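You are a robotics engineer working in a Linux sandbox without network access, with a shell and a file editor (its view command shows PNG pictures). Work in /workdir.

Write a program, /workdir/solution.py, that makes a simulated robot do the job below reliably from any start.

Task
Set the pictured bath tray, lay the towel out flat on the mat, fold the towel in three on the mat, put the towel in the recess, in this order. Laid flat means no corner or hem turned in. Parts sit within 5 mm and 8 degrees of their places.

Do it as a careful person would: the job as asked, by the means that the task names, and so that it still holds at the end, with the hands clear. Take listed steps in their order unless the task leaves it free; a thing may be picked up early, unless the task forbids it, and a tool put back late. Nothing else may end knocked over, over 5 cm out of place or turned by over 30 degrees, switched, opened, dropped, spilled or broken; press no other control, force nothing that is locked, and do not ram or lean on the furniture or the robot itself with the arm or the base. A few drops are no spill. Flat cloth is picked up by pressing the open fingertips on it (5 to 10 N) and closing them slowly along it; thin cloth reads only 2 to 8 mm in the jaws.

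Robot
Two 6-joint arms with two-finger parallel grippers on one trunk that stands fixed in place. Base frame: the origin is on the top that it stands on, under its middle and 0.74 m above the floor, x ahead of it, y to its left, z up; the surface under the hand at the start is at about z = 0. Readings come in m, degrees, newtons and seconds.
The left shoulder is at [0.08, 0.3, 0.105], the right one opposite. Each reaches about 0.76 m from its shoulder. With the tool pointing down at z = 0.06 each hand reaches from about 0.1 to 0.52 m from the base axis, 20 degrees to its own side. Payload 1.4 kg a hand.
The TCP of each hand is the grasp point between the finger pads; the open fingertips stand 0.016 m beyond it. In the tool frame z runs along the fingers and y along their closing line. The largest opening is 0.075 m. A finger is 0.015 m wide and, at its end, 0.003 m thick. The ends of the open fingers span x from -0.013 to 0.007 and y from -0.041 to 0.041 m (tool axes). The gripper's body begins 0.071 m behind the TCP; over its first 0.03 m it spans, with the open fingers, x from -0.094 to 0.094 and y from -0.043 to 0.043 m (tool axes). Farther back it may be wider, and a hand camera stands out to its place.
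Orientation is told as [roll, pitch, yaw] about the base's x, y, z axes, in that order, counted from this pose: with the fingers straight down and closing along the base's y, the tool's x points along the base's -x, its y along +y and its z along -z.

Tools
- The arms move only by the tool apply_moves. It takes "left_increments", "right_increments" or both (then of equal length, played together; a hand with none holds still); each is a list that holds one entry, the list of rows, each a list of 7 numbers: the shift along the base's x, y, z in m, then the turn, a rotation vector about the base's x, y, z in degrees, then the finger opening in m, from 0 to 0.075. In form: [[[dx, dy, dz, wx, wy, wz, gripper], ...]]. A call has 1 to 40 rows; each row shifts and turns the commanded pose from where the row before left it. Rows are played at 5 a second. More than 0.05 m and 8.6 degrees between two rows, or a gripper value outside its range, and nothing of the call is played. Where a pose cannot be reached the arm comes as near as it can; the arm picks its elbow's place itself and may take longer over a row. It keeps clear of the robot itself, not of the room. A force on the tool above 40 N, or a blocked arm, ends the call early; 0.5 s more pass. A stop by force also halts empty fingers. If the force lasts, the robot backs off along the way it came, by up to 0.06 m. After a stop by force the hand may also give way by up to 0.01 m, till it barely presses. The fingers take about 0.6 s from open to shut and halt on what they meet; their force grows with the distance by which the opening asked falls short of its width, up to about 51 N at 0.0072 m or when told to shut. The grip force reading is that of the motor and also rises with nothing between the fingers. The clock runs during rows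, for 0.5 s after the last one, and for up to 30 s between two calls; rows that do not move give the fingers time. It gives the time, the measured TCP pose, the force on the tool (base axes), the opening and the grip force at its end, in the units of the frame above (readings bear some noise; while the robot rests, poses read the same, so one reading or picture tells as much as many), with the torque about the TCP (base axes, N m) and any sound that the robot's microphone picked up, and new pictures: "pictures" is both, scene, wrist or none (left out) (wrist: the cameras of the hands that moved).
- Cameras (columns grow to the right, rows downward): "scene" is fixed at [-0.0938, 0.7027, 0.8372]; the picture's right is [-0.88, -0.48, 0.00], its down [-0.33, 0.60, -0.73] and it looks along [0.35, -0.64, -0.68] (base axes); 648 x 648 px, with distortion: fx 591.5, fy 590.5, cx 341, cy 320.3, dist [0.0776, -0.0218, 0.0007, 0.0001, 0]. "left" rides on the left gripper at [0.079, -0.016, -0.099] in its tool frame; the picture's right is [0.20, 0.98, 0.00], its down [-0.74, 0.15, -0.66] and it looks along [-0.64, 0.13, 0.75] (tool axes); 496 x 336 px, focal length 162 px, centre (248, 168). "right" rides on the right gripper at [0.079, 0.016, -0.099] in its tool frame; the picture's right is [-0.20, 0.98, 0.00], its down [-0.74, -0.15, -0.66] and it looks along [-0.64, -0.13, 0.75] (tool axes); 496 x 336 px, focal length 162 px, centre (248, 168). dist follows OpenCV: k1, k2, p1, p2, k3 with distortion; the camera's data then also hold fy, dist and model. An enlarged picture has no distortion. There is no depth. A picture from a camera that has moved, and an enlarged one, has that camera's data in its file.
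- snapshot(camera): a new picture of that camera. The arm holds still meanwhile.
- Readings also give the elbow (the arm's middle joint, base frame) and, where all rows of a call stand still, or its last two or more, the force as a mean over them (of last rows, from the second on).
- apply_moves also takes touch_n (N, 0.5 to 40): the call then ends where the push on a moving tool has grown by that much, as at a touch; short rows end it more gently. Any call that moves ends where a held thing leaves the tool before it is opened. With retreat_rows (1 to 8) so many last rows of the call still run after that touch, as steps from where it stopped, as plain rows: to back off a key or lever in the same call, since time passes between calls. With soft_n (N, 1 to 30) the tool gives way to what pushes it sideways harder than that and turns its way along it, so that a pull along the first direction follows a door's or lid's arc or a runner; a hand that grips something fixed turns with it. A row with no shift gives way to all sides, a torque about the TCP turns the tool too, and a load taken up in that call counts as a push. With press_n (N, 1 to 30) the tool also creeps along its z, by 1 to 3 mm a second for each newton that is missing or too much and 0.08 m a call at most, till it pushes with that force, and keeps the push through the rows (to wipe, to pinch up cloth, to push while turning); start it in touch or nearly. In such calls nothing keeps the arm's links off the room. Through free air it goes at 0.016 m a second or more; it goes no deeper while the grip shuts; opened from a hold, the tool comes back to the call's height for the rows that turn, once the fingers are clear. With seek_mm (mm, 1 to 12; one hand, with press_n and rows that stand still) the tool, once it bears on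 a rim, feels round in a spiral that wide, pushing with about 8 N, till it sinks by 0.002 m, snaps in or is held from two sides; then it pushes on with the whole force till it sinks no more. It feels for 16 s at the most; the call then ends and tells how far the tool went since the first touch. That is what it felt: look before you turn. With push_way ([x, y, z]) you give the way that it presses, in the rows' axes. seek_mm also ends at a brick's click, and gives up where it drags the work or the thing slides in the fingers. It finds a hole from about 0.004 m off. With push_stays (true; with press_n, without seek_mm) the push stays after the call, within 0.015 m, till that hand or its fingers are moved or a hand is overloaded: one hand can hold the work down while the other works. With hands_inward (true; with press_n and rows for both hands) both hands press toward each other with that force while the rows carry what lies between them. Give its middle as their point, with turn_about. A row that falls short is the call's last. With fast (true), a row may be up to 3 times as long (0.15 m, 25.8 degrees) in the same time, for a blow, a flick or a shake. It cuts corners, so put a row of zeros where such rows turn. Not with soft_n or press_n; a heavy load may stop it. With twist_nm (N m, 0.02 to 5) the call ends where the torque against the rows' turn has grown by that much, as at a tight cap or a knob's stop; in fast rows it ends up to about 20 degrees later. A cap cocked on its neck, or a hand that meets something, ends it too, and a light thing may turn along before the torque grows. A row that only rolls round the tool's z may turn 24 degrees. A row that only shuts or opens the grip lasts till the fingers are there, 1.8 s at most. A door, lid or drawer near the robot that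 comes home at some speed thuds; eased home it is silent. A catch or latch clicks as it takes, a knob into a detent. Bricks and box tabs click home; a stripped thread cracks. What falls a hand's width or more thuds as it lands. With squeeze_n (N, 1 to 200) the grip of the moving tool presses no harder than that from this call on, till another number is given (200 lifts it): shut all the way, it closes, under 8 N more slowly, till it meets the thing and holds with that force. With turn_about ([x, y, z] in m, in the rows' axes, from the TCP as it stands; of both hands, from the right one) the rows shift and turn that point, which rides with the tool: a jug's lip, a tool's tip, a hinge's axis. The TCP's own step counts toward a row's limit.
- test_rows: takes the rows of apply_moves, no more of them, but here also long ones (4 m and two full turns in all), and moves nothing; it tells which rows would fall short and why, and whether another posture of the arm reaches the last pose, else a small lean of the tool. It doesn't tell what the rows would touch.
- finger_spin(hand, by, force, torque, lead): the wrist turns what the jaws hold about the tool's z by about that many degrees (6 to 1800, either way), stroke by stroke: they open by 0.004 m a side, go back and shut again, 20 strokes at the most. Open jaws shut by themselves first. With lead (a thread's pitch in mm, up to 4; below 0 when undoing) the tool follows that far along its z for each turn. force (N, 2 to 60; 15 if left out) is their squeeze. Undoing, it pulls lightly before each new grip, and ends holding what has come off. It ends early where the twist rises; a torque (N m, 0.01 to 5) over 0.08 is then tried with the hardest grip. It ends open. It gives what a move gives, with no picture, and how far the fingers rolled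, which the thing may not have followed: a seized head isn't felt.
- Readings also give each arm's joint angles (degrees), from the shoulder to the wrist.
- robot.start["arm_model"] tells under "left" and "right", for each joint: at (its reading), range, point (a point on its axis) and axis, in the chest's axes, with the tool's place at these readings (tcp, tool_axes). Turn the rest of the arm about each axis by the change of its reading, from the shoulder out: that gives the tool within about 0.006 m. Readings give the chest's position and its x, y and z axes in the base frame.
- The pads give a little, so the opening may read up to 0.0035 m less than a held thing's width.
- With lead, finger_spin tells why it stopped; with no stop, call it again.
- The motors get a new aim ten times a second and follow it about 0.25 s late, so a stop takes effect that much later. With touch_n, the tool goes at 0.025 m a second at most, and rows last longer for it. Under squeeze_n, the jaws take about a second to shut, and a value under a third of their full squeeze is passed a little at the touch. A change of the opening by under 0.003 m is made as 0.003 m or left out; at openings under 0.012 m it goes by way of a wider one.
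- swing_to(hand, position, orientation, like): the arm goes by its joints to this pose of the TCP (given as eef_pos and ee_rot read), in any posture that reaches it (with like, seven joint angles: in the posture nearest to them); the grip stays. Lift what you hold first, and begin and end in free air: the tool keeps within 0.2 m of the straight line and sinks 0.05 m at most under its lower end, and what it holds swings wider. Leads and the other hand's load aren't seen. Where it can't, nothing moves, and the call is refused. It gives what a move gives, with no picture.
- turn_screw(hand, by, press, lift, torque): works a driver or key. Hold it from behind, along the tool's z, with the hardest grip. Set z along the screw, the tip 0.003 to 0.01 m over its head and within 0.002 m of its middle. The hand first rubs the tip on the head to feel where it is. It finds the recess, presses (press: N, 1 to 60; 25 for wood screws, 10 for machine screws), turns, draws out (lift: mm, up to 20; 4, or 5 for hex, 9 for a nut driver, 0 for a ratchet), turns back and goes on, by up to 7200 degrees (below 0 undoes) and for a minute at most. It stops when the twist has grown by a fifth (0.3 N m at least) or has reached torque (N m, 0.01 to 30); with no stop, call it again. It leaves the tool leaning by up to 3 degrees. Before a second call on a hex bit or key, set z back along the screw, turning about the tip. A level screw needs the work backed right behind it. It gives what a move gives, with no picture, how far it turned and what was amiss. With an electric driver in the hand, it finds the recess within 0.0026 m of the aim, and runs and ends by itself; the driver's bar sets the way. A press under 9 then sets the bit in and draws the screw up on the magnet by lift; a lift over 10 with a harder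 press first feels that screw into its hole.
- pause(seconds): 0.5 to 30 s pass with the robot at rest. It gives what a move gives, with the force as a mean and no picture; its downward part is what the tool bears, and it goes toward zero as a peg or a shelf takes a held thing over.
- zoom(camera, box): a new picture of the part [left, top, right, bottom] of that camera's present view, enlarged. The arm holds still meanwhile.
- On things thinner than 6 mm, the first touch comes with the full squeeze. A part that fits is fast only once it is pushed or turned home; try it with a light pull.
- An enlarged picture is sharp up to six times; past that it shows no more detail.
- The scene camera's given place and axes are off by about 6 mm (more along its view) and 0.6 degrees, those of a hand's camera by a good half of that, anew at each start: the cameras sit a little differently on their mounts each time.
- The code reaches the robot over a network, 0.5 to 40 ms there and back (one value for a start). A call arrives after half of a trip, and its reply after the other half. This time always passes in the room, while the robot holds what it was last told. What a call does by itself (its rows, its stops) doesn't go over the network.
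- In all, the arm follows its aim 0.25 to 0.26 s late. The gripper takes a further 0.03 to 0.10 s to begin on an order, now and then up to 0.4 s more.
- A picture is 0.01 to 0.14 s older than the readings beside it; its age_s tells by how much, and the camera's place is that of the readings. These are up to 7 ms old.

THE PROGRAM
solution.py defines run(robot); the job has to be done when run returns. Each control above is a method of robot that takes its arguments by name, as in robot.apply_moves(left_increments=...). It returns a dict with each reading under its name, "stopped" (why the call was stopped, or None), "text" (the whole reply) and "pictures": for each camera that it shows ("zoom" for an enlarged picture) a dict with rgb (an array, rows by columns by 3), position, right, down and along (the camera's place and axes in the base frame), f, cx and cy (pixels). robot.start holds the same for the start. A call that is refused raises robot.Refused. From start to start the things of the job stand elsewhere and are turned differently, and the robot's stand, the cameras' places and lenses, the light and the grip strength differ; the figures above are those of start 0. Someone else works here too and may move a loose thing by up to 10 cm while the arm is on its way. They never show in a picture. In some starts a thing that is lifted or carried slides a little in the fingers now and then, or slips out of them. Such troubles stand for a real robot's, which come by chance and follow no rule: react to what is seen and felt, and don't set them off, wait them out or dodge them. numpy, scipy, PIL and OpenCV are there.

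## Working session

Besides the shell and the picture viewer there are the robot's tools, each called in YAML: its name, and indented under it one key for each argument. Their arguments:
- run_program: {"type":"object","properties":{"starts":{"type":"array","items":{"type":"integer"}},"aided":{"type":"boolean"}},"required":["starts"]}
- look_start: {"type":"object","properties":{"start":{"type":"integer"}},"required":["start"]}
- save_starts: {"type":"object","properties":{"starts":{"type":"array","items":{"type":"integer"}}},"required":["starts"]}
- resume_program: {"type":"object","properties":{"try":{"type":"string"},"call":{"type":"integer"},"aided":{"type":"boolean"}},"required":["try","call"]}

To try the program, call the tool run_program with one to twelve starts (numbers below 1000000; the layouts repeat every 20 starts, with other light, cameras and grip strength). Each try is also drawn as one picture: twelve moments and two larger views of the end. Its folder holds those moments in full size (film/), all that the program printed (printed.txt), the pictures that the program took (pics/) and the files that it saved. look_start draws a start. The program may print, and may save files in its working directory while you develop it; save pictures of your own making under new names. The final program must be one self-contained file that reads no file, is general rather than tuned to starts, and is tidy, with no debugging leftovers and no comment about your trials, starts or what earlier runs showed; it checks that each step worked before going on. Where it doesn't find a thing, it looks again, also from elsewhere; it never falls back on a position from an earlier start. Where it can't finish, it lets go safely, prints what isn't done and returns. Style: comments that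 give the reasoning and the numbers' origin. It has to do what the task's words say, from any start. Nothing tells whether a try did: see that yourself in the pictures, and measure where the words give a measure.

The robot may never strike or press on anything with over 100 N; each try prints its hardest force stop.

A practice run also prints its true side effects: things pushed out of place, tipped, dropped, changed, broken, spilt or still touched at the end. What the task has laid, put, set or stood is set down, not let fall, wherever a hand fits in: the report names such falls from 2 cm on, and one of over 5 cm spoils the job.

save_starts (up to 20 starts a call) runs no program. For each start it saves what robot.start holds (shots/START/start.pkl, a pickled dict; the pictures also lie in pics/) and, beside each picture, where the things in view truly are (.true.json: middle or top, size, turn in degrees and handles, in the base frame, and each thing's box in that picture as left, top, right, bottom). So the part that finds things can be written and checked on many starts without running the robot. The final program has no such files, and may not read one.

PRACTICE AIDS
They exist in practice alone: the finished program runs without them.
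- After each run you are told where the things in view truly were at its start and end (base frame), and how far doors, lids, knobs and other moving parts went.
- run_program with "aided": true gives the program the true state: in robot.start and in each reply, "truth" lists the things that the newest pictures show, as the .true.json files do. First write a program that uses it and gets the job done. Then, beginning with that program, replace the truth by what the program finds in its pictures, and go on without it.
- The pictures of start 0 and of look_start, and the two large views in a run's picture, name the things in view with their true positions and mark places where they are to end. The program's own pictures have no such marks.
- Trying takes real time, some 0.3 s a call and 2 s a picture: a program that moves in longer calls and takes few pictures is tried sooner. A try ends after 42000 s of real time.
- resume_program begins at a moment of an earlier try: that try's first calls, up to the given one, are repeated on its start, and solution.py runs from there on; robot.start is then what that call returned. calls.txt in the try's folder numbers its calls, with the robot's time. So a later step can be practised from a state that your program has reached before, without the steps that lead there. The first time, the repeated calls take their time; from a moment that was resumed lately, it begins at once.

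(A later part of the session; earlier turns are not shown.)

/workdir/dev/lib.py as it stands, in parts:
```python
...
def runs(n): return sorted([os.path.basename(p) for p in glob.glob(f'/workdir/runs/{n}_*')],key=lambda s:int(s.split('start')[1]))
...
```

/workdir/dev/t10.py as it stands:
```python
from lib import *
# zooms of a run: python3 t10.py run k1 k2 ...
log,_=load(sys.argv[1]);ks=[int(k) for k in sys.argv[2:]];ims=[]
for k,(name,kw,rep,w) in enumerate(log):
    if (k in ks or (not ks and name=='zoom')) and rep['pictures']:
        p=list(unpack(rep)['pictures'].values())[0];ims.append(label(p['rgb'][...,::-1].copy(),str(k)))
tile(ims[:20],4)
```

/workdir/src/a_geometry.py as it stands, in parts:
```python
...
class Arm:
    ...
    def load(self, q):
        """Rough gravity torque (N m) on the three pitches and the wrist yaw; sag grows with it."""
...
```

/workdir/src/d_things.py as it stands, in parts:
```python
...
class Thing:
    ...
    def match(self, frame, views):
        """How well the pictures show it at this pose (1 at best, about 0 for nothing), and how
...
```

```bash
cd /workdir; for s in 0 11 6; do echo == $s; cat runs/009_start$s/notes.txt | cut -c1-230; done; ls runs/009_start0; python3 -c "
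import json;print(json.dumps(json.load(open('shots/0/pics/000_scene.true.json')))[:3500])"
```

```text
== 0
[0 0s] 0
[17 33s] stock 3 lid 1.42 err(2,-1,1) tilt 0/0
[17 33s] stock 3 mouthwash 1.04 err(2,0,1) tilt 0/0
[17 33s] stock 3 bath oil 1.16 err(1,-0,0) tilt 0/0
[17 33s] stock 3 tub 0.97 err(2,-0,1) tilt 0/0
[17 33s] stock 3 lotion 1.05 err(1,-1,-0) tilt 0/0
[17 33s] stock 3 soap 1.31 err(1,-1,-0) tilt 0/0 yaw 1
[17 33s] stock 3 dish 1.57 err(2,-1,0) tilt 0/0 yaw -0
[17 33s] pick plan mouthwash 0.1 tilt 14 0.06
[20 40s] last look True 1.48 err(-0,0,1) tilt 0/0
[26 48s] gripped 0.0289 0.03 err(-0,-3,1) tilt 0/0
[29 50s] held True 1.4 slid [-0.6  0.1 -0.8] at [ 405.6 -435.6   42.2] err(-0,-0,1) tilt 3/0
[32 52s] held True 1.25 slid [ 0.5 -0.  -0.2] at [ 481.7 -311.6   44.7] err(-1,0,1) tilt 1/2
[38 56s] held True 1.36 slid [ 0.   0.1 -0.2] at [ 482.5 -312.6   25.4] err(-2,0,1) tilt 0/3
[38 56s] over [-0.233  0.937 19.435]
[44 61s] held True 0.8 slid [-4.4  0.2 -2. ] at [ 485.2 -312.8   12.4] err(-2,0,3) tilt 6/2
[44 61s] in [2.477 0.802 6.376] [1.0, 0.1, 5.5]
[48 64s] CHECK mouthwash 1.21 [-2.4  0.9  1.9] err(0,0,-0) tilt 1/0 {'name': 'mouthwash bottle', 'centre': [0.49, -0.307, 0.052], 'size': [0.03, 0.03, 0.088], 'yaw': 12.0, 'tilt': 0, 'foot_top_z': [0.008, 0.096], 'seen': 48}
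[48 64s] pick plan lotion 0.1 tilt 21 0.06
[51 68s] last look False 1.72 err(0,-2,1) tilt 0/0
[57 76s] gripped 0.0292 0.03 err(-1,-3,1) tilt 0/0
[60 78s] held False 1.39 slid [ 0.7  2.  -1.4] at [ 474.3 -550.5   47.8] err(-0,-3,2) tilt 1/2
[63 83s] held True 0.77 slid [-24.5   2.4   6.8] at [ 439.6 -307.7   33. ] err(11,2,-0) tilt 17/1
[66 85s] held True 0.69 slid [ 1.8 -1.4  2.8] at [ 423.6 -313.9   40.1] err(7,1,-6) tilt 4/17
[72 89s] held True 1.01 slid [17.8 -0.5 -1.8] at [ 401.6 -312.8   28.4] err(2,-1,-7) tilt 18/22
[72 89s] over [-18.656  -0.144  22.393]
[78 95s] held True 1.43 slid [ 13.7  -0.3 -13.3] at [ 414.1 -313.4   22.2] err(-2,0,0) tilt 11/17
[78 95s] in [-6.217 -0.74  16.201] [0.7, 0.5, 6.8]
[79 101s] seek time_s: 100.8
left_eef_pos: [0.3292, 0.132, 0.3498]
left_ee_rot: [-27.0, 31.7, 82.7]
left_ft_force: [0.3, 0.3, 0.2]
left_mean force: [0.42, 0.15, 0.5]
left_ft_torque: [0.01, -0.01, -0.02]
left_gripper_width: 0.0751
left_grasp_force: 0.0
left_joint angles: [11.8, -10.7, 0.0, 77.9, 79.9, 64.5, 110.0]

[81 101s] held True 0.65 slid [ 2.9  1.5 -1.2] at [ 436.8 -311.8    4.2] err(1,0,-4) tilt 11/46
[85 104s] CHECK lotion 0.17 [-1.5 -0.8  3.2] err(-24,1,3) tilt 3/47 {'name': 'lotion bottle', 'centre': [0.453, -0.307, 0.05], 'size': [0.03, 0.03, 0.088], 'yaw': 115.0, 'tilt': 47, 'foot_top_z': [0.005, 0.096], 'seen': 85}
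[91 116s] stock 3 lid 1.59 err(-0,-1,0) tilt 0/0
[91 116s] stock 3 bath oil 1.18 err(-0,-0,0) tilt 0/0
[91 116s] stock 3 tub 0.81 err(0,-0,0) tilt 0/0
[91 116s] stock 3 lotion 0.81 err(134,-120,-6) tilt 0/47
[91 116s] stock 3 soap 1.54 err(-0,-1,-0) tilt 0/0 yaw -0
[91 116s] stock 3 dish 1.51 err(-1,-1,-0) tilt 0/0 yaw 0
[93 121s] stock 4 lid 1.59 err(-0,-1,0) tilt 0/0
[93 121s] stock 4 bath oil 1.16 err(-0,-0,0) tilt 0/0
[93 121s] stock 4 tub 0.92 err(1,-0,0) tilt 0/0
[93 121s] stock 4 lotion 0.49 err(-309,-322,-35) tilt 90/47
[93 121s] stock 4 soap 1.59 err(-0,-1,-0) tilt 0/0 yaw 0
[93 121s] stock 4 dish 1.5 err(-1,-1,-0) tilt 0/0 yaw 0
[95 128s] stock 5 lid 1.56 err(-0,-1,0) tilt 0/0
[95 128s] stock 5 bath oil 1.15 err(-0,-1,0) tilt 0/0
[95 128s] stock 5 tub 0.49 err(168,203,24) tilt 0/0
[95 128s] stock 5 lotion 0.53 err(91,-29,-11) tilt 90/47
[95 128s] stock 5 soap 1.6 err(-0,-1,-0) tilt 0/0 yaw -0
[95 128s] stock 5 dish 1.46 err(-1,-1,-0) tilt 0/0 yaw 1
[97 138s] stock 6 lid 1.49 err(0,-1,-0) tilt 0/0
[97 138s] stock 6 bath oil 1.14 err(1,-0,0) tilt 0/0
[97 138s] stock 6 tub 1.02 err(1,-0,0) tilt 0/0
[97 138s] stock 6 lotion 0.5 err(91,-28,-11) tilt 90/47
[97 138s] stock 6 soap 1.65 err(0,-1,-1) tilt 0/0 yaw 0
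[97 138s] stock 6 dish 1.5 err(0,-1,-0) tilt 0/0 yaw 1
[99 148s] stock 7 lid 1.57 err(0,-1,0) tilt 0/0
[99 148s] stock 7 bath oil 1.16 err(1,-1,0) tilt 0/0
[99 148s] stock 7 tub 0.99 err(0,-1,0) tilt 0/0
[99 148s] stock 7 lotion 0.73 err(-416,288,-6) tilt 0/47
[99 148s] stock 7 soap 1.69 err(-0,-1,-1) tilt 0/0 yaw -0
[99 148s] stock 7 dish 1.43 err(-1,-1,-0) tilt 0/0 yaw 2
[101 154s] stock 8 lid 1.6 err(0,-1,-0) tilt 0/0
[101 154s] stock 8 bath oil 1.17 err(0,-0,0) tilt 0/0
[101 154s] stock 8 tub 0.96 err(1,-1,0) tilt 0/0
[101 154s] stock 8 lotion 0.71 err(-416,289,-6) tilt 0/47
[101 154s] stock 8 soap 1.5 err(-0,-0,-1) tilt 0/0 yaw -0
[101 154s] stock 8 dish 1.32 err(-0,-0,-0) tilt 0/0 yaw -1
[101 154s] Traceback (most recent call last):
  File "solution.py", line 1683, in run
    for th in ts.parts.values(): ts.put(th)
                                 ~~~~~~^^^^
  File "solution.py", line 1635, in put
    self.take_stock(thing)
    ~~~~~~~~~~~~~~~^^^^^^^
  File "solution.py", line 1436, in take_stock
    raise Trouble(f"the {wanted.name} was not found")
<run_path>.Trouble: the lotion was not found

== 11
[0 0s] 11
[17 37s] stock 3 lid 1.79 err(-0,-1,0) tilt 0/0
[17 37s] stock 3 mouthwash 1.03 err(1,0,0) tilt 0/0
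[17 37s] stock 3 bath oil 1.3 err(0,0,0) tilt 0/0
[17 37s] stock 3 tub 1.08 err(0,-0,0) tilt 0/0
[17 37s] stock 3 lotion 1.19 err(1,-0,-0) tilt 0/0
[17 37s] stock 3 soap 1.61 err(1,-0,-1) tilt 0/0 yaw 0
[17 37s] stock 3 dish 1.52 err(-0,0,1) tilt 0/0 yaw 0
[17 37s] pick plan mouthwash 0.0 tilt 14 0.06
[20 43s] last look True 1.4 err(0,-0,0) tilt 0/0
[26 51s] gripped 0.029 0.03 err(0,-0,0) tilt 0/0
[29 53s] held True 1.36 slid [-0.5 -0.5 -2.3] at [ 343.6 -416.6   41.7] err(-1,1,2) tilt 4/1
[32 56s] held True 1.2 slid [ 0.2  0.  -0.5] at [ 485.1 -310.3   42.6] err(-1,0,2) tilt 1/2
[36 58s] held True 1.21 slid [-0.1  0.1 -0.1] at [ 485.9 -309.4   27.9] err(-2,1,2) tilt 0/3
[36 58s] over [-0.708  0.508 21.908]
[39 60s] held True 0.91 slid [-8.   0.  -0.5] at [ 492.5 -309.4   11.9] err(-1,1,2) tilt 9/3
[39 60s] in [5.953 0.498 5.929] [0.6, -0.3, 6.7]
[43 63s] CHECK mouthwash 1.15 [-3.1  0.1  2.3] err(-0,-0,0) tilt 1/0 {'name': 'mouthwash bottle', 'centre': [0.49, -0.306, 0.052], 'size': [0.03, 0.03, 0.088], 'yaw': 160.0, 'tilt': 0, 'foot_top_z': [0.008, 0.096], 'seen': 43}
[43 63s] pick plan lotion 0.2 tilt 49 0.06
[46 70s] last look False 1.24 err(-4,-2,0) tilt 0/0
[52 78s] gripped 0.029 0.03 err(-4,-3,0) tilt 0/0
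[55 80s] held False 1.62 slid [-0.4  0.3 -0.8] at [ 643.5 -472.1   44.4] err(-1,-3,2) tilt 2/1
[58 86s] held True 1.07 slid [ 0.9 -1.1  5.2] at [ 425.  -308.4   41.8] err(1,-0,-1) tilt 8/3
[61 90s] held True 1.19 slid [2.4 0.3 1.1] at [ 422.6 -309.2   35.3] err(-1,-0,0) tilt 1/6
[67 94s] held True 1.22 slid [ 0.3  0.4 -0.2] at [ 425.5 -309.4   28.8] err(-1,0,-0) tilt 0/5
[67 94s] over [ 1.894  0.17  22.849]
[73 98s] held True 1.06 slid [-3.8  0.4  2.7] at [ 431.1 -308.8    9.7] err(1,-0,1) tilt 4/6
[73 98s] in [7.443 0.777 3.69 ] [-1.4, -0.1, 5.6]
[77 101s] CHECK lotion 1.0 [-0.2 -0.   3.3] err(1,0,1) tilt 0/0 {'name': 'lotion bottle', 'centre': [0.428, -0.307, 0.052], 'size': [0.03, 0.03, 0.088], 'yaw': 15.0, 'tilt': 0, 'foot_top_z': [0.008, 0.096], 'seen': 77}
[77 101s] pick plan bath oil 0.2 tilt 21 0.06
[80 107s] last look True 1.53 err(-0,0,-0) tilt 0/0
[86 116s] gripped 0.029 0.03 err(1,-2,-0) tilt 0/0
[89 118s] held True 1.35 slid [-2.8  2.2  0.9] at [ 463.  -452.9   42.1] err(1,1,-2) tilt 3/1
[92 122s] held True 1.31 slid [ 0.9 -0.1 -2.2] at [ 356.4 -308.7   43.1] err(-1,-0,0) tilt 1/2
[96 124s] held True 1.09 slid [ 1.3  0.6 -3.9] at [ 359.7 -307.2   31.1] err(-3,-0,3) tilt 1/2
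[96 124s] over [-1.696  1.674 25.095]
[102 129s] held True 0.89 slid [-6.6 -0.  -6.7] at [ 363.  -309.7   20.6] err(-9,1,10) tilt 13/3
[102 129s] in [ 1.62  -0.802 14.582] [-0.5, 0.2, 10.4]
[103 146s] seek time_s: 145.6
left_eef_pos: [0.3285, 0.1317, 0.3628]
left_ee_rot: [-29.6, 31.9, 81.5]
left_ft_force: [-0.5, -0.1, 0.1]
left_mean force: [0.22, -0.01, -0.01]
left_ft_torque: [0.05, 0.0, -0.01]
left_gripper_width: 0.0749
left_grasp_force: 0.0
left_joint angles: [12.1, -11.0, 0.0, 75.8, 80.0, 64.7, 110
[105 146s] held True 0.9 slid [ 0.5 -0.1 -0.3] at [ 363.9 -310.1   20.4] err(-11,1,11) tilt 15/2
[109 148s] CHECK bath oil 1.2 [-1.3 -1.1  3. ] err(-2,0,1) tilt 1/0 {'name': 'bath oil bottle', 'centre': [0.368, -0.308, 0.052], 'size': [0.03, 0.03, 0.088], 'yaw': -118.0, 'tilt': 0, 'foot_top_z': [0.008, 0.096], 'seen': 109}
[109 148s] pick plan tub 0.0 tilt 14 0.07
[112 153s] last look False 1.61 err(-2,-2,1) tilt 0/0
[118 162s] gripped 0.0392 0.04 err(-1,-0,1) tilt 0/0
[121 163s] held False 1.44 slid [-1.1  0.7  0.1] at [ 443.  -529.4   47. ] err(-1,-4,1) tilt 4/2
[124 169s] held True 0.73 slid [ 1.5  0.2 -3.9] at [ 283.5 -306.1   37.5] err(-2,-1,2) tilt 2/4
[130 173s] held True 0.85 slid [ 0.2  0.  -0.9] at [ 291.7 -307.3   29.7] err(-3,1,4) tilt 1/2
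[130 173s] over [ 0.51   0.983 23.652]
[136 178s] held True 0.5 slid [-6.7 -1.7  2.1] at [ 293.7 -310.3   14.5] err(1,-2,2) tilt 4/0
[136 178s] in [ 0.51   0.983 23.652] [-0.7, 0.1, 14.0]
[137 195s] seek time_s: 194.7
left_eef_pos: [0.3276, 0.1316, 0.3629]
left_ee_rot: [-29.6, 32.0, 81.5]
left_ft_force: [0.2, -0.2, -0.8]
left_mean force: [0.23, -0.04, 0.09]
left_ft_torque: [0.0, -0.05, -0.02]
left_gripper_width: 0.0749
left_grasp_force: 0.0
left_joint angles: [12.1, -11.0, 0.0, 75.8, 80.0, 64.6, 110
[139 195s] held True 0.49 slid [-7.9 -1.9 -2.2] at [ 296.1 -310.9   15.8] err(2,-2,4) tilt 6/0
[143 198s] CHECK tub 0.84 [-0.1 -0.1  7.4] err(0,0,1) tilt 1/0 {'name': 'cotton bud tub', 'centre': [0.296, -0.307, 0.05], 'size': [0.04, 0.04, 0.076], 'yaw': -125.0, 'tilt': 0, 'foot_top_z': [0.012, 0.089], 'seen': 143}
[143 198s] pick plan lid 0.0 tilt 7 0.07100000000000001
[146 203s] last look False 0.07 err(61,-8,0) tilt 0/0
[152 213s] stock 3 lid 1.71 err(-1,-1,1) tilt 0/0
[152 213s] stock 3 soap 1.53 err(-1,-0,-1) tilt 0/0 yaw 0
[152 213s] stock 3 dish 1.62 err(-1,-0,1) tilt 0/0 yaw -1
[152 213s] pick plan lid 0.0 tilt 7 0.07100000000000001
[155 217s] last look False 1.98 err(-2,-0,1) tilt 0/0
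[161 226s] gripped 0.0403 0.041 err(-1,-0,1) tilt 0/0
[164 227s] held False 1.99 slid [-1.  -0.8  0.3] at [  36.9 -473.    36.6] err(-0,-1,1) tilt 2/0
[167 233s] held True 1.97 slid [ 0.1 -0.  -0.1] at [ 290.6 -307.9  102.1] err(0,-0,-1) tilt 1/2
[173 237s] held True 1.97 slid [ 0. -0. -0.] at [ 291.3 -306.9   93.4] err(-0,-0,-1) tilt 0/1
[173 237s] over [ 0.292  1.523 16.074]
[178 241s] held True 1.94 slid [-0.2  0.  -0.3] at [ 289.8 -308.4   77.3] err(0,-1,-1) tilt 1/1
[178 241s] in [-1.283 -0.072 -0.086] [0.4, 0.2, 3.9]
[182 244s] CHECK lid 1.97 [-0.1 -0.7  0.7] err(1,-0,0) tilt 0/0 {'name': 'tub lid', 'centre': [0.296, -0.307, 0.087], 'size': [0.041, 0.041, 0.018], 'yaw': -62.0, 'tilt': 0, 'foot_top_z': [0.078, 0.096], 'seen': 182}
[182 244s] pick plan dish 0.5 tilt -35 0.075
[185 253s] last look True 1.37 err(-2,1,-1) tilt 0/0 yaw -0
[191 262s] gripped 0.0 0.05 err(-2,1,-1) tilt 0/0 yaw -0
[199 273s] stock 3 soap 1.62 err(-1,-0,-1) tilt 0/0 yaw 1
[199 273s] stock 3 dish 1.52 err(-1,0,0) tilt 0/0 yaw -1
[199 273s] pick plan dish 0.6 tilt -35 0.075
[202 278s] last look True 1.44 err(-1,1,-1) tilt 0/0 yaw 0
[208 288s] gripped 0.0 0.05 err(-1,1,-1) tilt 0/0 yaw 0
[216 299s] stock 3 soap 1.54 err(-1,-0,-1) tilt 0/0 yaw 2
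[216 299s] stock 3 dish 1.51 err(-1,1,0) tilt 0/0 yaw -1
[216 299s] pick plan dish 0.6 tilt -35 0.075
[219 304s] last look True 1.49 err(-2,1,-1) tilt 0/0 yaw 0
[225 314s] gripped 0.0 0.05 err(-2,1,-1) tilt 0/0 yaw 0
[233 326s] stock 3 soap 1.64 err(-1,-0,-1) tilt 0/0 yaw -0
[233 326s] stock 3 dish 1.6 err(-93,-239,-0) tilt 0/0 yaw -17
[233 326s] pick plan dish 0.2 tilt 0 0.075
[236 334s] last look True 1.05 err(-101,-238,0) tilt 0/0 yaw -17
[239 343s] gripped 0.0 0.05 err(-101,-238,0) tilt 0/0 yaw -17
[241 345s] Traceback (most recent call last):
  File "solution.py", line 1683, in run
    for th in ts.parts.values(): ts.put(th)
                                 ~~~~~~^^^^
  File "solution.py", line 1641, in put
    raise Trouble(f"the {thing.name} could not be put in its place")
<run_path>.Trouble: the dish could not be put in its place

== 6
[0 0s] 6
[17 30s] stock 3 lid 1.41 err(-2,-2,0) tilt 0/0
[17 30s] stock 3 mouthwash 1.04 err(-2,-0,2) tilt 0/0
[17 30s] stock 3 bath oil 1.03 err(-2,-2,1) tilt 0/0
[17 30s] stock 3 tub 1.09 err(-1,-1,1) tilt 0/0
[17 30s] stock 3 lotion 1.03 err(0,-2,-0) tilt 0/0
[17 30s] stock 3 soap 1.51 err(-3,-2,0) tilt 0/0 yaw -1
[17 30s] stock 3 dish 1.48 err(-1,-2,0) tilt 0/0 yaw -1
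[17 30s] Traceback (most recent call last):
  File "solution.py", line 1683, in run
    for th in ts.parts.values(): ts.put(th)
                                 ~~~~~~^^^^
  File "solution.py", line 1637, in put
    picked = self.pick(thing, goal, support)
  File "solution.py", line 1524, in pick
    raise Trouble(f"the {thing.name} is out of reach")
<run_path>.Trouble: the mouthwash is out of reach

calls.txt
film
film.png
log.pkl
notes.txt
pics
printed.txt
solution.py
{"time_s": 0.0, "things": [{"name": "bath oil bottle", "centre": [0.486, -0.422, 0.044], "size": [0.03, 0.03, 0.088], "yaw": 71.0, "tilt": 0, "foot_top_z": [0.0, 0.088], "box": [353, 191, 366, 227]}, {"name": "lotion bottle", "centre": [0.479, -0.539, 0.044], "size": [0.03, 0.03, 0.088], "yaw": 110.0, "tilt": 0, "foot_top_z": [0.0, 0.088], "box": [377, 171, 389, 205]}, {"name": "mouthwash bottle", "centre": [0.41, -0.431, 0.044], "size": [0.03, 0.03, 0.088], "yaw": 14.0, "tilt": 0, "foot_top_z": [0.0, 0.088], "box": [382, 197, 395, 233]}, {"name": "cotton bud tub", "centre": [0.387, -0.51, 0.038], "size": [0.04, 0.04, 0.076], "yaw": 107.0, "tilt": 0, "foot_top_z": [0.0, 0.077], "box": [402, 187, 419, 222]}, {"name": "tub lid", "centre": [0.23, -0.553, 0.009], "size": [0.041, 0.041, 0.018], "yaw": -86.0, "tilt": 0, "foot_top_z": [0.0, 0.018], "box": [466, 216, 483, 230]}, {"name": "soap dish", "centre": [0.301, -0.441, 0.009], "size": [0.072, 0.05, 0.018], "yaw": -3.0, "tilt": 0, "foot_top_z": [0.0, 0.018], "box": [413, 226, 448, 250]}, {"name": "soap bar", "centre": [0.212, -0.411, 0.011], "size": [0.055, 0.035, 0.021], "yaw": -128.0, "tilt": 0, "foot_top_z": [0.0, 0.021], "box": [447, 245, 475, 262]}, {"name": "towel", "centre": [0.372, 0.429, 0.024], "corners": [[0.263, 0.344, 0.003], [0.431, 0.344, 0.003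], [0.458, 0.462, 0.043], [0.357, 0.526, 0.003]], "top_z": 0.082, "own_corners": [[0.447, 0.475, 0.004], [0.431, 0.344, 0.003], [0.263, 0.344, 0.003], [0.409, 0.511, 0.007]], "lies_open": 0.26, "box": [92, 456, 255, 580]}, {"name": "mat", "top": [0.36, 0.085, 0.0], "size": [0.37, 0.37], "yaw": -90.0}, {"name": "recess", "top": [0.355, -0.186, 0.006], "size": [0.135, 0.333], "yaw": -90.0}, {"name": "shampoo miniature", "centre": [0.339, -0.614, 0.039], "size": [0.027, 0.027, 0.078], "yaw": -44.0, "tilt": 0, "foot_top_z": [0.0, 0.078], "box": [437, 175, 450, 206]}, {"name": "soap carton", "centre": [0.22, -0.684, 0.01], "size": [0.058, 0.04, 0.02], "yaw": -87.0, "tilt": 0, "foot_top_z": [0.0, 0.02], "box": [484, 191, 507, 209]}, {"name": "comb carton", "centre": [0.284, -0.66, 0.009], "size": [0.112, 0.028, 0.017], "yaw": -84.0, "tilt": 0, "foot_top_z": [0.0, 0.017], "box": [457, 186, 477, 212]}, {"name": "face wipes pack", "centre": [0.23, -0.8, 0.009], "size": [0.096, 0.052, 0.018], "yaw": -90.0, "tilt": 0, "foot_top_z": [0.0, 0.018], "box": [503, 170, 516, 189]}, {"name": "toothbrush carton", "centre": [0.402, -0.702, 0.01], "size": [0.128, 0.024, 0.02], "yaw": -75.0, "tilt": 0, "foot_top_z": [0.0, 0.02], "box": [426, 164, 441, 194]}, {"name": "toothbrush carton", "centre": [0.358, -0.785, 0.01], "size": [0.128, 0.024, 0.02], "yaw": -80.0, "tilt": 0, "foot_top_z": [0.0, 0.02], "box": [451, 177, 460, 185]}]}
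```

View /workdir/start0/pics/000_scene.png

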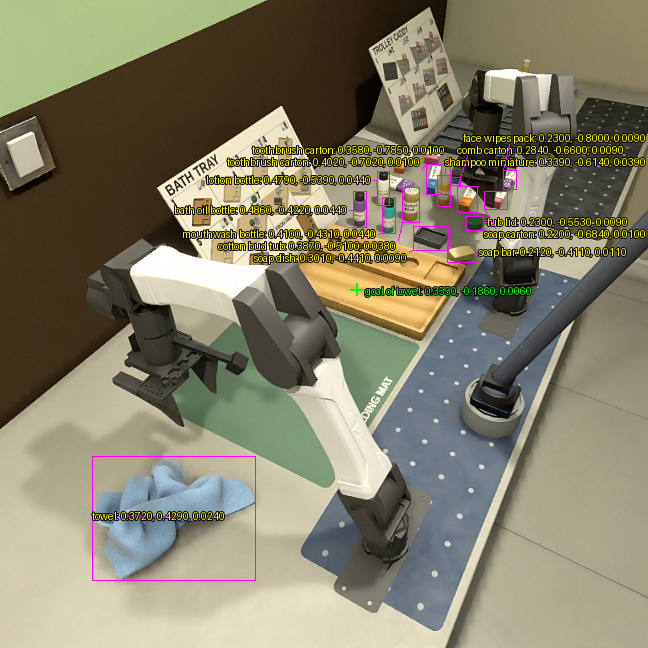

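```bash
cd /workdir/dev; python3 t10.py 009_start11 184 185 193 194 29 32 36 39 58 61 67 73 121 124 130 136; python3 - <<'E'
from lib import *
log,_=load('009_start11')
for k in range(183,194):
    n,kw,r,w=log[k]
    print(k,n,{a:b for a,b in kw.items() if 'incr' not in a},r.get('right_eef_pos'),r.get('right_ee_rot'),r.get('right_ft_force'),r.get('right_gripper_width'),r.get('stopped'),[t['centre'] for t in r.get('truth') or [] if t['name']=='soap dish'])
E
```

```text
183 apply_moves {} [0.2003, -0.4177, 0.0835] [1.9, 33.4, -160.7] [1.0, 0.1, 1.1] 0.0749 None [[0.215, -0.416, 0.009]]
184 snapshot {'camera': 'right'} None None None None None [[0.215, -0.416, 0.009]]
185 zoom {'camera': 'right', 'box': [191, 107, 319, 193]} None None None None None [[0.215, -0.416, 0.009]]
186 apply_moves {} [0.2033, -0.4174, 0.0729] [2.1, 33.9, -159.6] [-0.4, -0.9, 0.9] 0.0749 None [[0.215, -0.416, 0.009]]
187 apply_moves {} [0.2035, -0.4179, 0.0729] [2.3, 33.9, -159.4] [-0.5, -0.1, 1.3] 0.0749 None [[0.215, -0.416, 0.009]]
188 apply_moves {} [0.2035, -0.4178, 0.0729] [2.3, 33.9, -159.4] [-1.2, -0.6, 1.8] 0.0749 None [[0.215, -0.416, 0.009]]
189 apply_moves {} [0.2035, -0.4177, 0.0729] [2.3, 33.9, -159.4] [0.2, 0.6, 1.9] 0.0749 None [[0.215, -0.416, 0.009]]
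190 apply_moves {} [0.2035, -0.4177, 0.0728] [2.3, 33.9, -159.4] [-0.6, 0.0, 1.0] 0.0749 None [[0.215, -0.416, 0.009]]
191 apply_moves {'squeeze_n': 12} [0.2035, -0.4171, 0.0721] [2.2, 33.9, -159.4] [-2.0, -1.8, 0.2] 0.0 None [[0.215, -0.416, 0.009]]
192 apply_moves {} [0.2035, -0.417, 0.0721] [2.2, 33.9, -159.4] [-1.2, -1.2, 0.1] 0.0749 None [[0.215, -0.416, 0.009]]
193 apply_moves {} [0.2046, -0.4217, 0.0882] [4.7, 33.5, -157.9] [-0.8, 0.0, -2.2] 0.0749 None [[0.215, -0.416, 0.009]]
```

View /workdir/v/s.png

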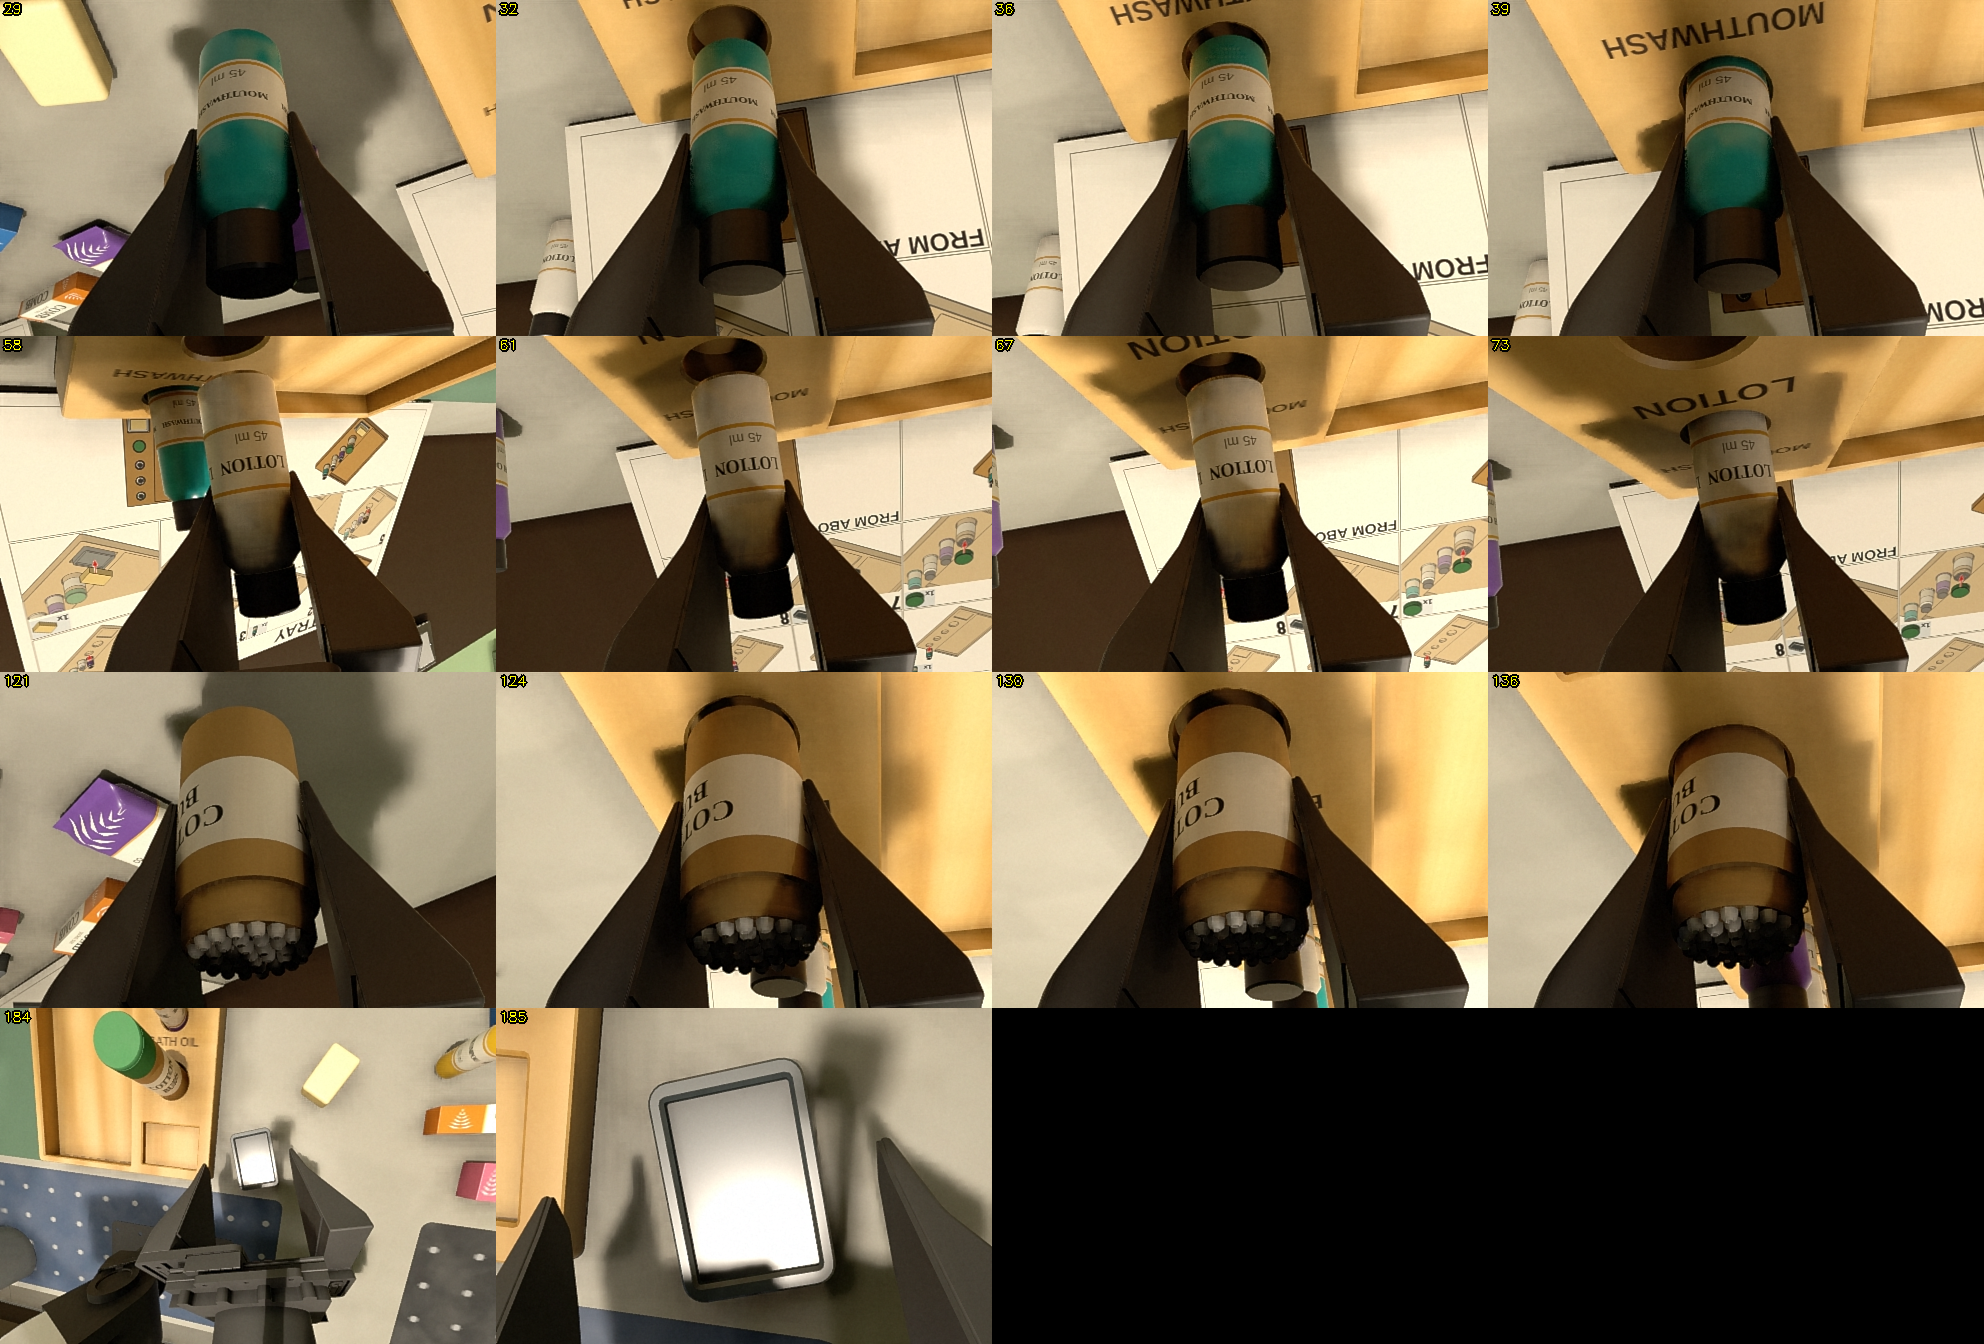

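```bash
cd /workdir/dev; python3 - <<'E'
from lib import *
log,_=load('009_start11')
for k in (186,187,188):
    n,kw,r,w=log[k]
    print(k,np.array(kw['right_increments'][0]).sum(axis=0));print(r['text'][-1300:]);print(r.keys())
import re,collections
c=collections.Counter()
for n in ('007','008','009'):
  for run in runs(n):
    log,_=load(run)
    for k,(nm,kw,r,w) in enumerate(log):
        if nm=='apply_moves':
            for l in r['text'].split('\n'):
                if not re.match(r'^(left|right|chest|time)',l): c[re.sub(r'[-\d.]+','#',l)[:200]]+=1
for a,b in c.most_common(): print(b,a)
E
```

```text
186 [ 0.004  0.002 -0.014 -1.35  -0.672  2.8    0.15 ]
time_s: 253.8
left_eef_pos: [0.3274, 0.1315, 0.3634]
left_ee_rot: [-29.5, 32.1, 81.5]
left_ft_force: [-1.1, -0.5, -0.3]
left_ft_torque: [0.05, 0.01, -0.01]
left_gripper_width: 0.0749
left_grasp_force: 0.1
left_joint angles: [12.1, -11.1, 0.0, 75.8, 80.0, 64.5, 110.5]
left_elbow: [0.0302, 0.3061, 0.364]
right_eef_pos: [0.2033, -0.4174, 0.0729]
right_ee_rot: [2.1, 33.9, -159.6]
right_ft_force: [-0.4, -0.9, 0.9]
right_ft_torque: [0.03, 0.06, -0.02]
right_gripper_width: 0.0749
right_grasp_force: 0.0
right_joint angles: [-82.7, -19.4, 0.0, 145.1, 60.6, 56.6, 75.6]
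right_elbow: [0.0509, -0.2331, 0.3539]
right hand out of reach, approached as far as the arm can: row 2 (row 2: the arm would meet the robot's body; short by 0.004 m and 0.0 degrees)
right joints allow a turn about the tool's z of: [20.0, -220.0]
chest position: [-0.0, -0.0001, 0.1049]
chest axes: [[1.0, 0.0, 0.0], [0.0, 1.0, 0.0], [0.0, 0.0, 1.0]]
dict_keys(['stopped', 'text', 'time_s', 'left_eef_pos', 'left_ee_rot', 'left_ft_force', 'left_ft_torque', 'left_gripper_width', 'left_grasp_force', 'left_joint angles', 'left_elbow', 'right_eef_pos', 'right_ee_rot', 'right_ft_force', 'right_ft_torque', 'right_gripper_width', 'right_grasp_force', 'right_joint angles', 'right_elbow', 'right hand out of reach, approached as far as the arm can', "right joints allow a turn about the tool's z of", 'chest position', 'chest axes', 'truth', 'pictures'])
187 [-0.002 -0.001 -0.051  0.04   1.105 -1.102  0.375]
time_s: 254.5
left_eef_pos: [0.3274, 0.1315, 0.3634]
left_ee_rot: [-29.5, 32.1, 81.5]
left_ft_force: [0.0, -0.3, 0.3]
left_ft_torque: [0.03, -0.05, 0.0]
left_gripper_width: 0.0749
left_grasp_force: 0.0
left_joint angles: [12.1, -11.1, 0.0, 75.8, 80.0, 64.5, 110.5]
left_elbow: [0.0302, 0.3061, 0.364]
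right_eef_pos: [0.2035, -0.4179, 0.0729]
right_ee_rot: [2.3, 33.9, -159.4]
right_ft_force: [-0.5, -0.1, 1.3]
right_ft_torque: [0.07, 0.08, -0.03]
right_gripper_width: 0.0749
right_grasp_force: 0.0
right_joint angles: [-82.7, -19.4, 0.0, 145.1, 60.5, 56.5, 75.5]
right_elbow: [0.0509, -0.2331, 0.3539]
right hand out of reach, approached as far as the arm can: row 1 (row 1: the arm would meet the robot's body; short by 0.006 m and 0.0 degrees)
right joints allow a turn about the tool's z of: [20.0, -220.0]
chest position: [-0.0, -0.0001, 0.1049]
chest axes: [[1.0, 0.0, 0.0], [0.0, 1.0, 0.0], [0.0, 0.0, 1.0]]
dict_keys(['stopped', 'text', 'time_s', 'left_eef_pos', 'left_ee_rot', 'left_ft_force', 'left_ft_torque', 'left_gripper_width', 'left_grasp_force', 'left_joint angles', 'left_elbow', 'right_eef_pos', 'right_ee_rot', 'right_ft_force', 'right_ft_torque', 'right_gripper_width', 'right_grasp_force', 'right_joint angles', 'right_elbow', 'right hand out of reach, approached as far as the arm can', "right joints allow a turn about the tool's z of", 'chest position', 'chest axes', 'truth', 'pictures'])
188 [-0.     0.001 -0.049 -0.443  0.109 -0.077  0.3  ]
time_s: 255.2
left_eef_pos: [0.3274, 0.1315, 0.3634]
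left_ee_rot: [-29.5, 32.1, 81.5]
left_ft_force: [1.0, -0.6, -0.8]
left_ft_torque: [0.01, -0.04, 0.02]
left_gripper_width: 0.0749
left_grasp_force: 0.1
left_joint angles: [12.1, -11.1, 0.0, 75.8, 80.1, 64.5, 110.5]
left_elbow: [0.0302, 0.3061, 0.364]
right_eef_pos: [0.2035, -0.4178, 0.0729]
right_ee_rot: [2.3, 33.9, -159.4]
right_ft_force: [-1.2, -0.6, 1.8]
right_ft_torque: [0.07, 0.07, -0.03]
right_gripper_width: 0.0749
right_grasp_force: 0.0
right_joint angles: [-82.7, -19.4, 0.0, 145.1, 60.5, 56.5, 75.5]
right_elbow: [0.0509, -0.2331, 0.3539]
right hand out of reach, approached as far as the arm can: row 1 (row 1: the arm would meet the robot's body; short by 0.013 m and 0.0 degrees)
right joints allow a turn about the tool's z of: [20.0, -220.0]
chest position: [-0.0, -0.0001, 0.1049]
chest axes: [[1.0, 0.0, 0.0], [0.0, 1.0, 0.0], [0.0, 0.0, 1.0]]
dict_keys(['stopped', 'text', 'time_s', 'left_eef_pos', 'left_ee_rot', 'left_ft_force', 'left_ft_torque', 'left_gripper_width', 'left_grasp_force', 'left_joint angles', 'left_elbow', 'right_eef_pos', 'right_ee_rot', 'right_ft_force', 'right_ft_torque', 'right_gripper_width', 'right_grasp_force', 'right_joint angles', 'right_elbow', 'right hand out of reach, approached as far as the arm can', "right joints allow a turn about the tool's z of", 'chest position', 'chest axes', 'truth', 'pictures'])
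10 stops so far: #
8 stopped in row # (right hand): the force on the tool changed by as much as was asked; the commanded pose now lies on the row's line, as far along as the tool got
6 the right tool went since the first touch: [#, #, #]
5 stopped in row # (left hand): the arm was blocked (arm near the other arm); the commanded pose is now the measured one
5 stopped in row # (left hand): the force on the tool changed by as much as was asked; the commanded pose now lies on the row's line, as far along as the tool got
4 stopped in row # (right hand): it sank and bears again, or is held from two sides; the commanded pose is now the measured one
3 stopped in row # (left hand): the held thing left the tool; the commanded pose is now the measured one
1 the right forearm leant on something, up to # N
1 the left forearm leant on something, up to # N
1 stopped in row # (right hand): the held thing left the tool; the commanded pose is now the measured one
```

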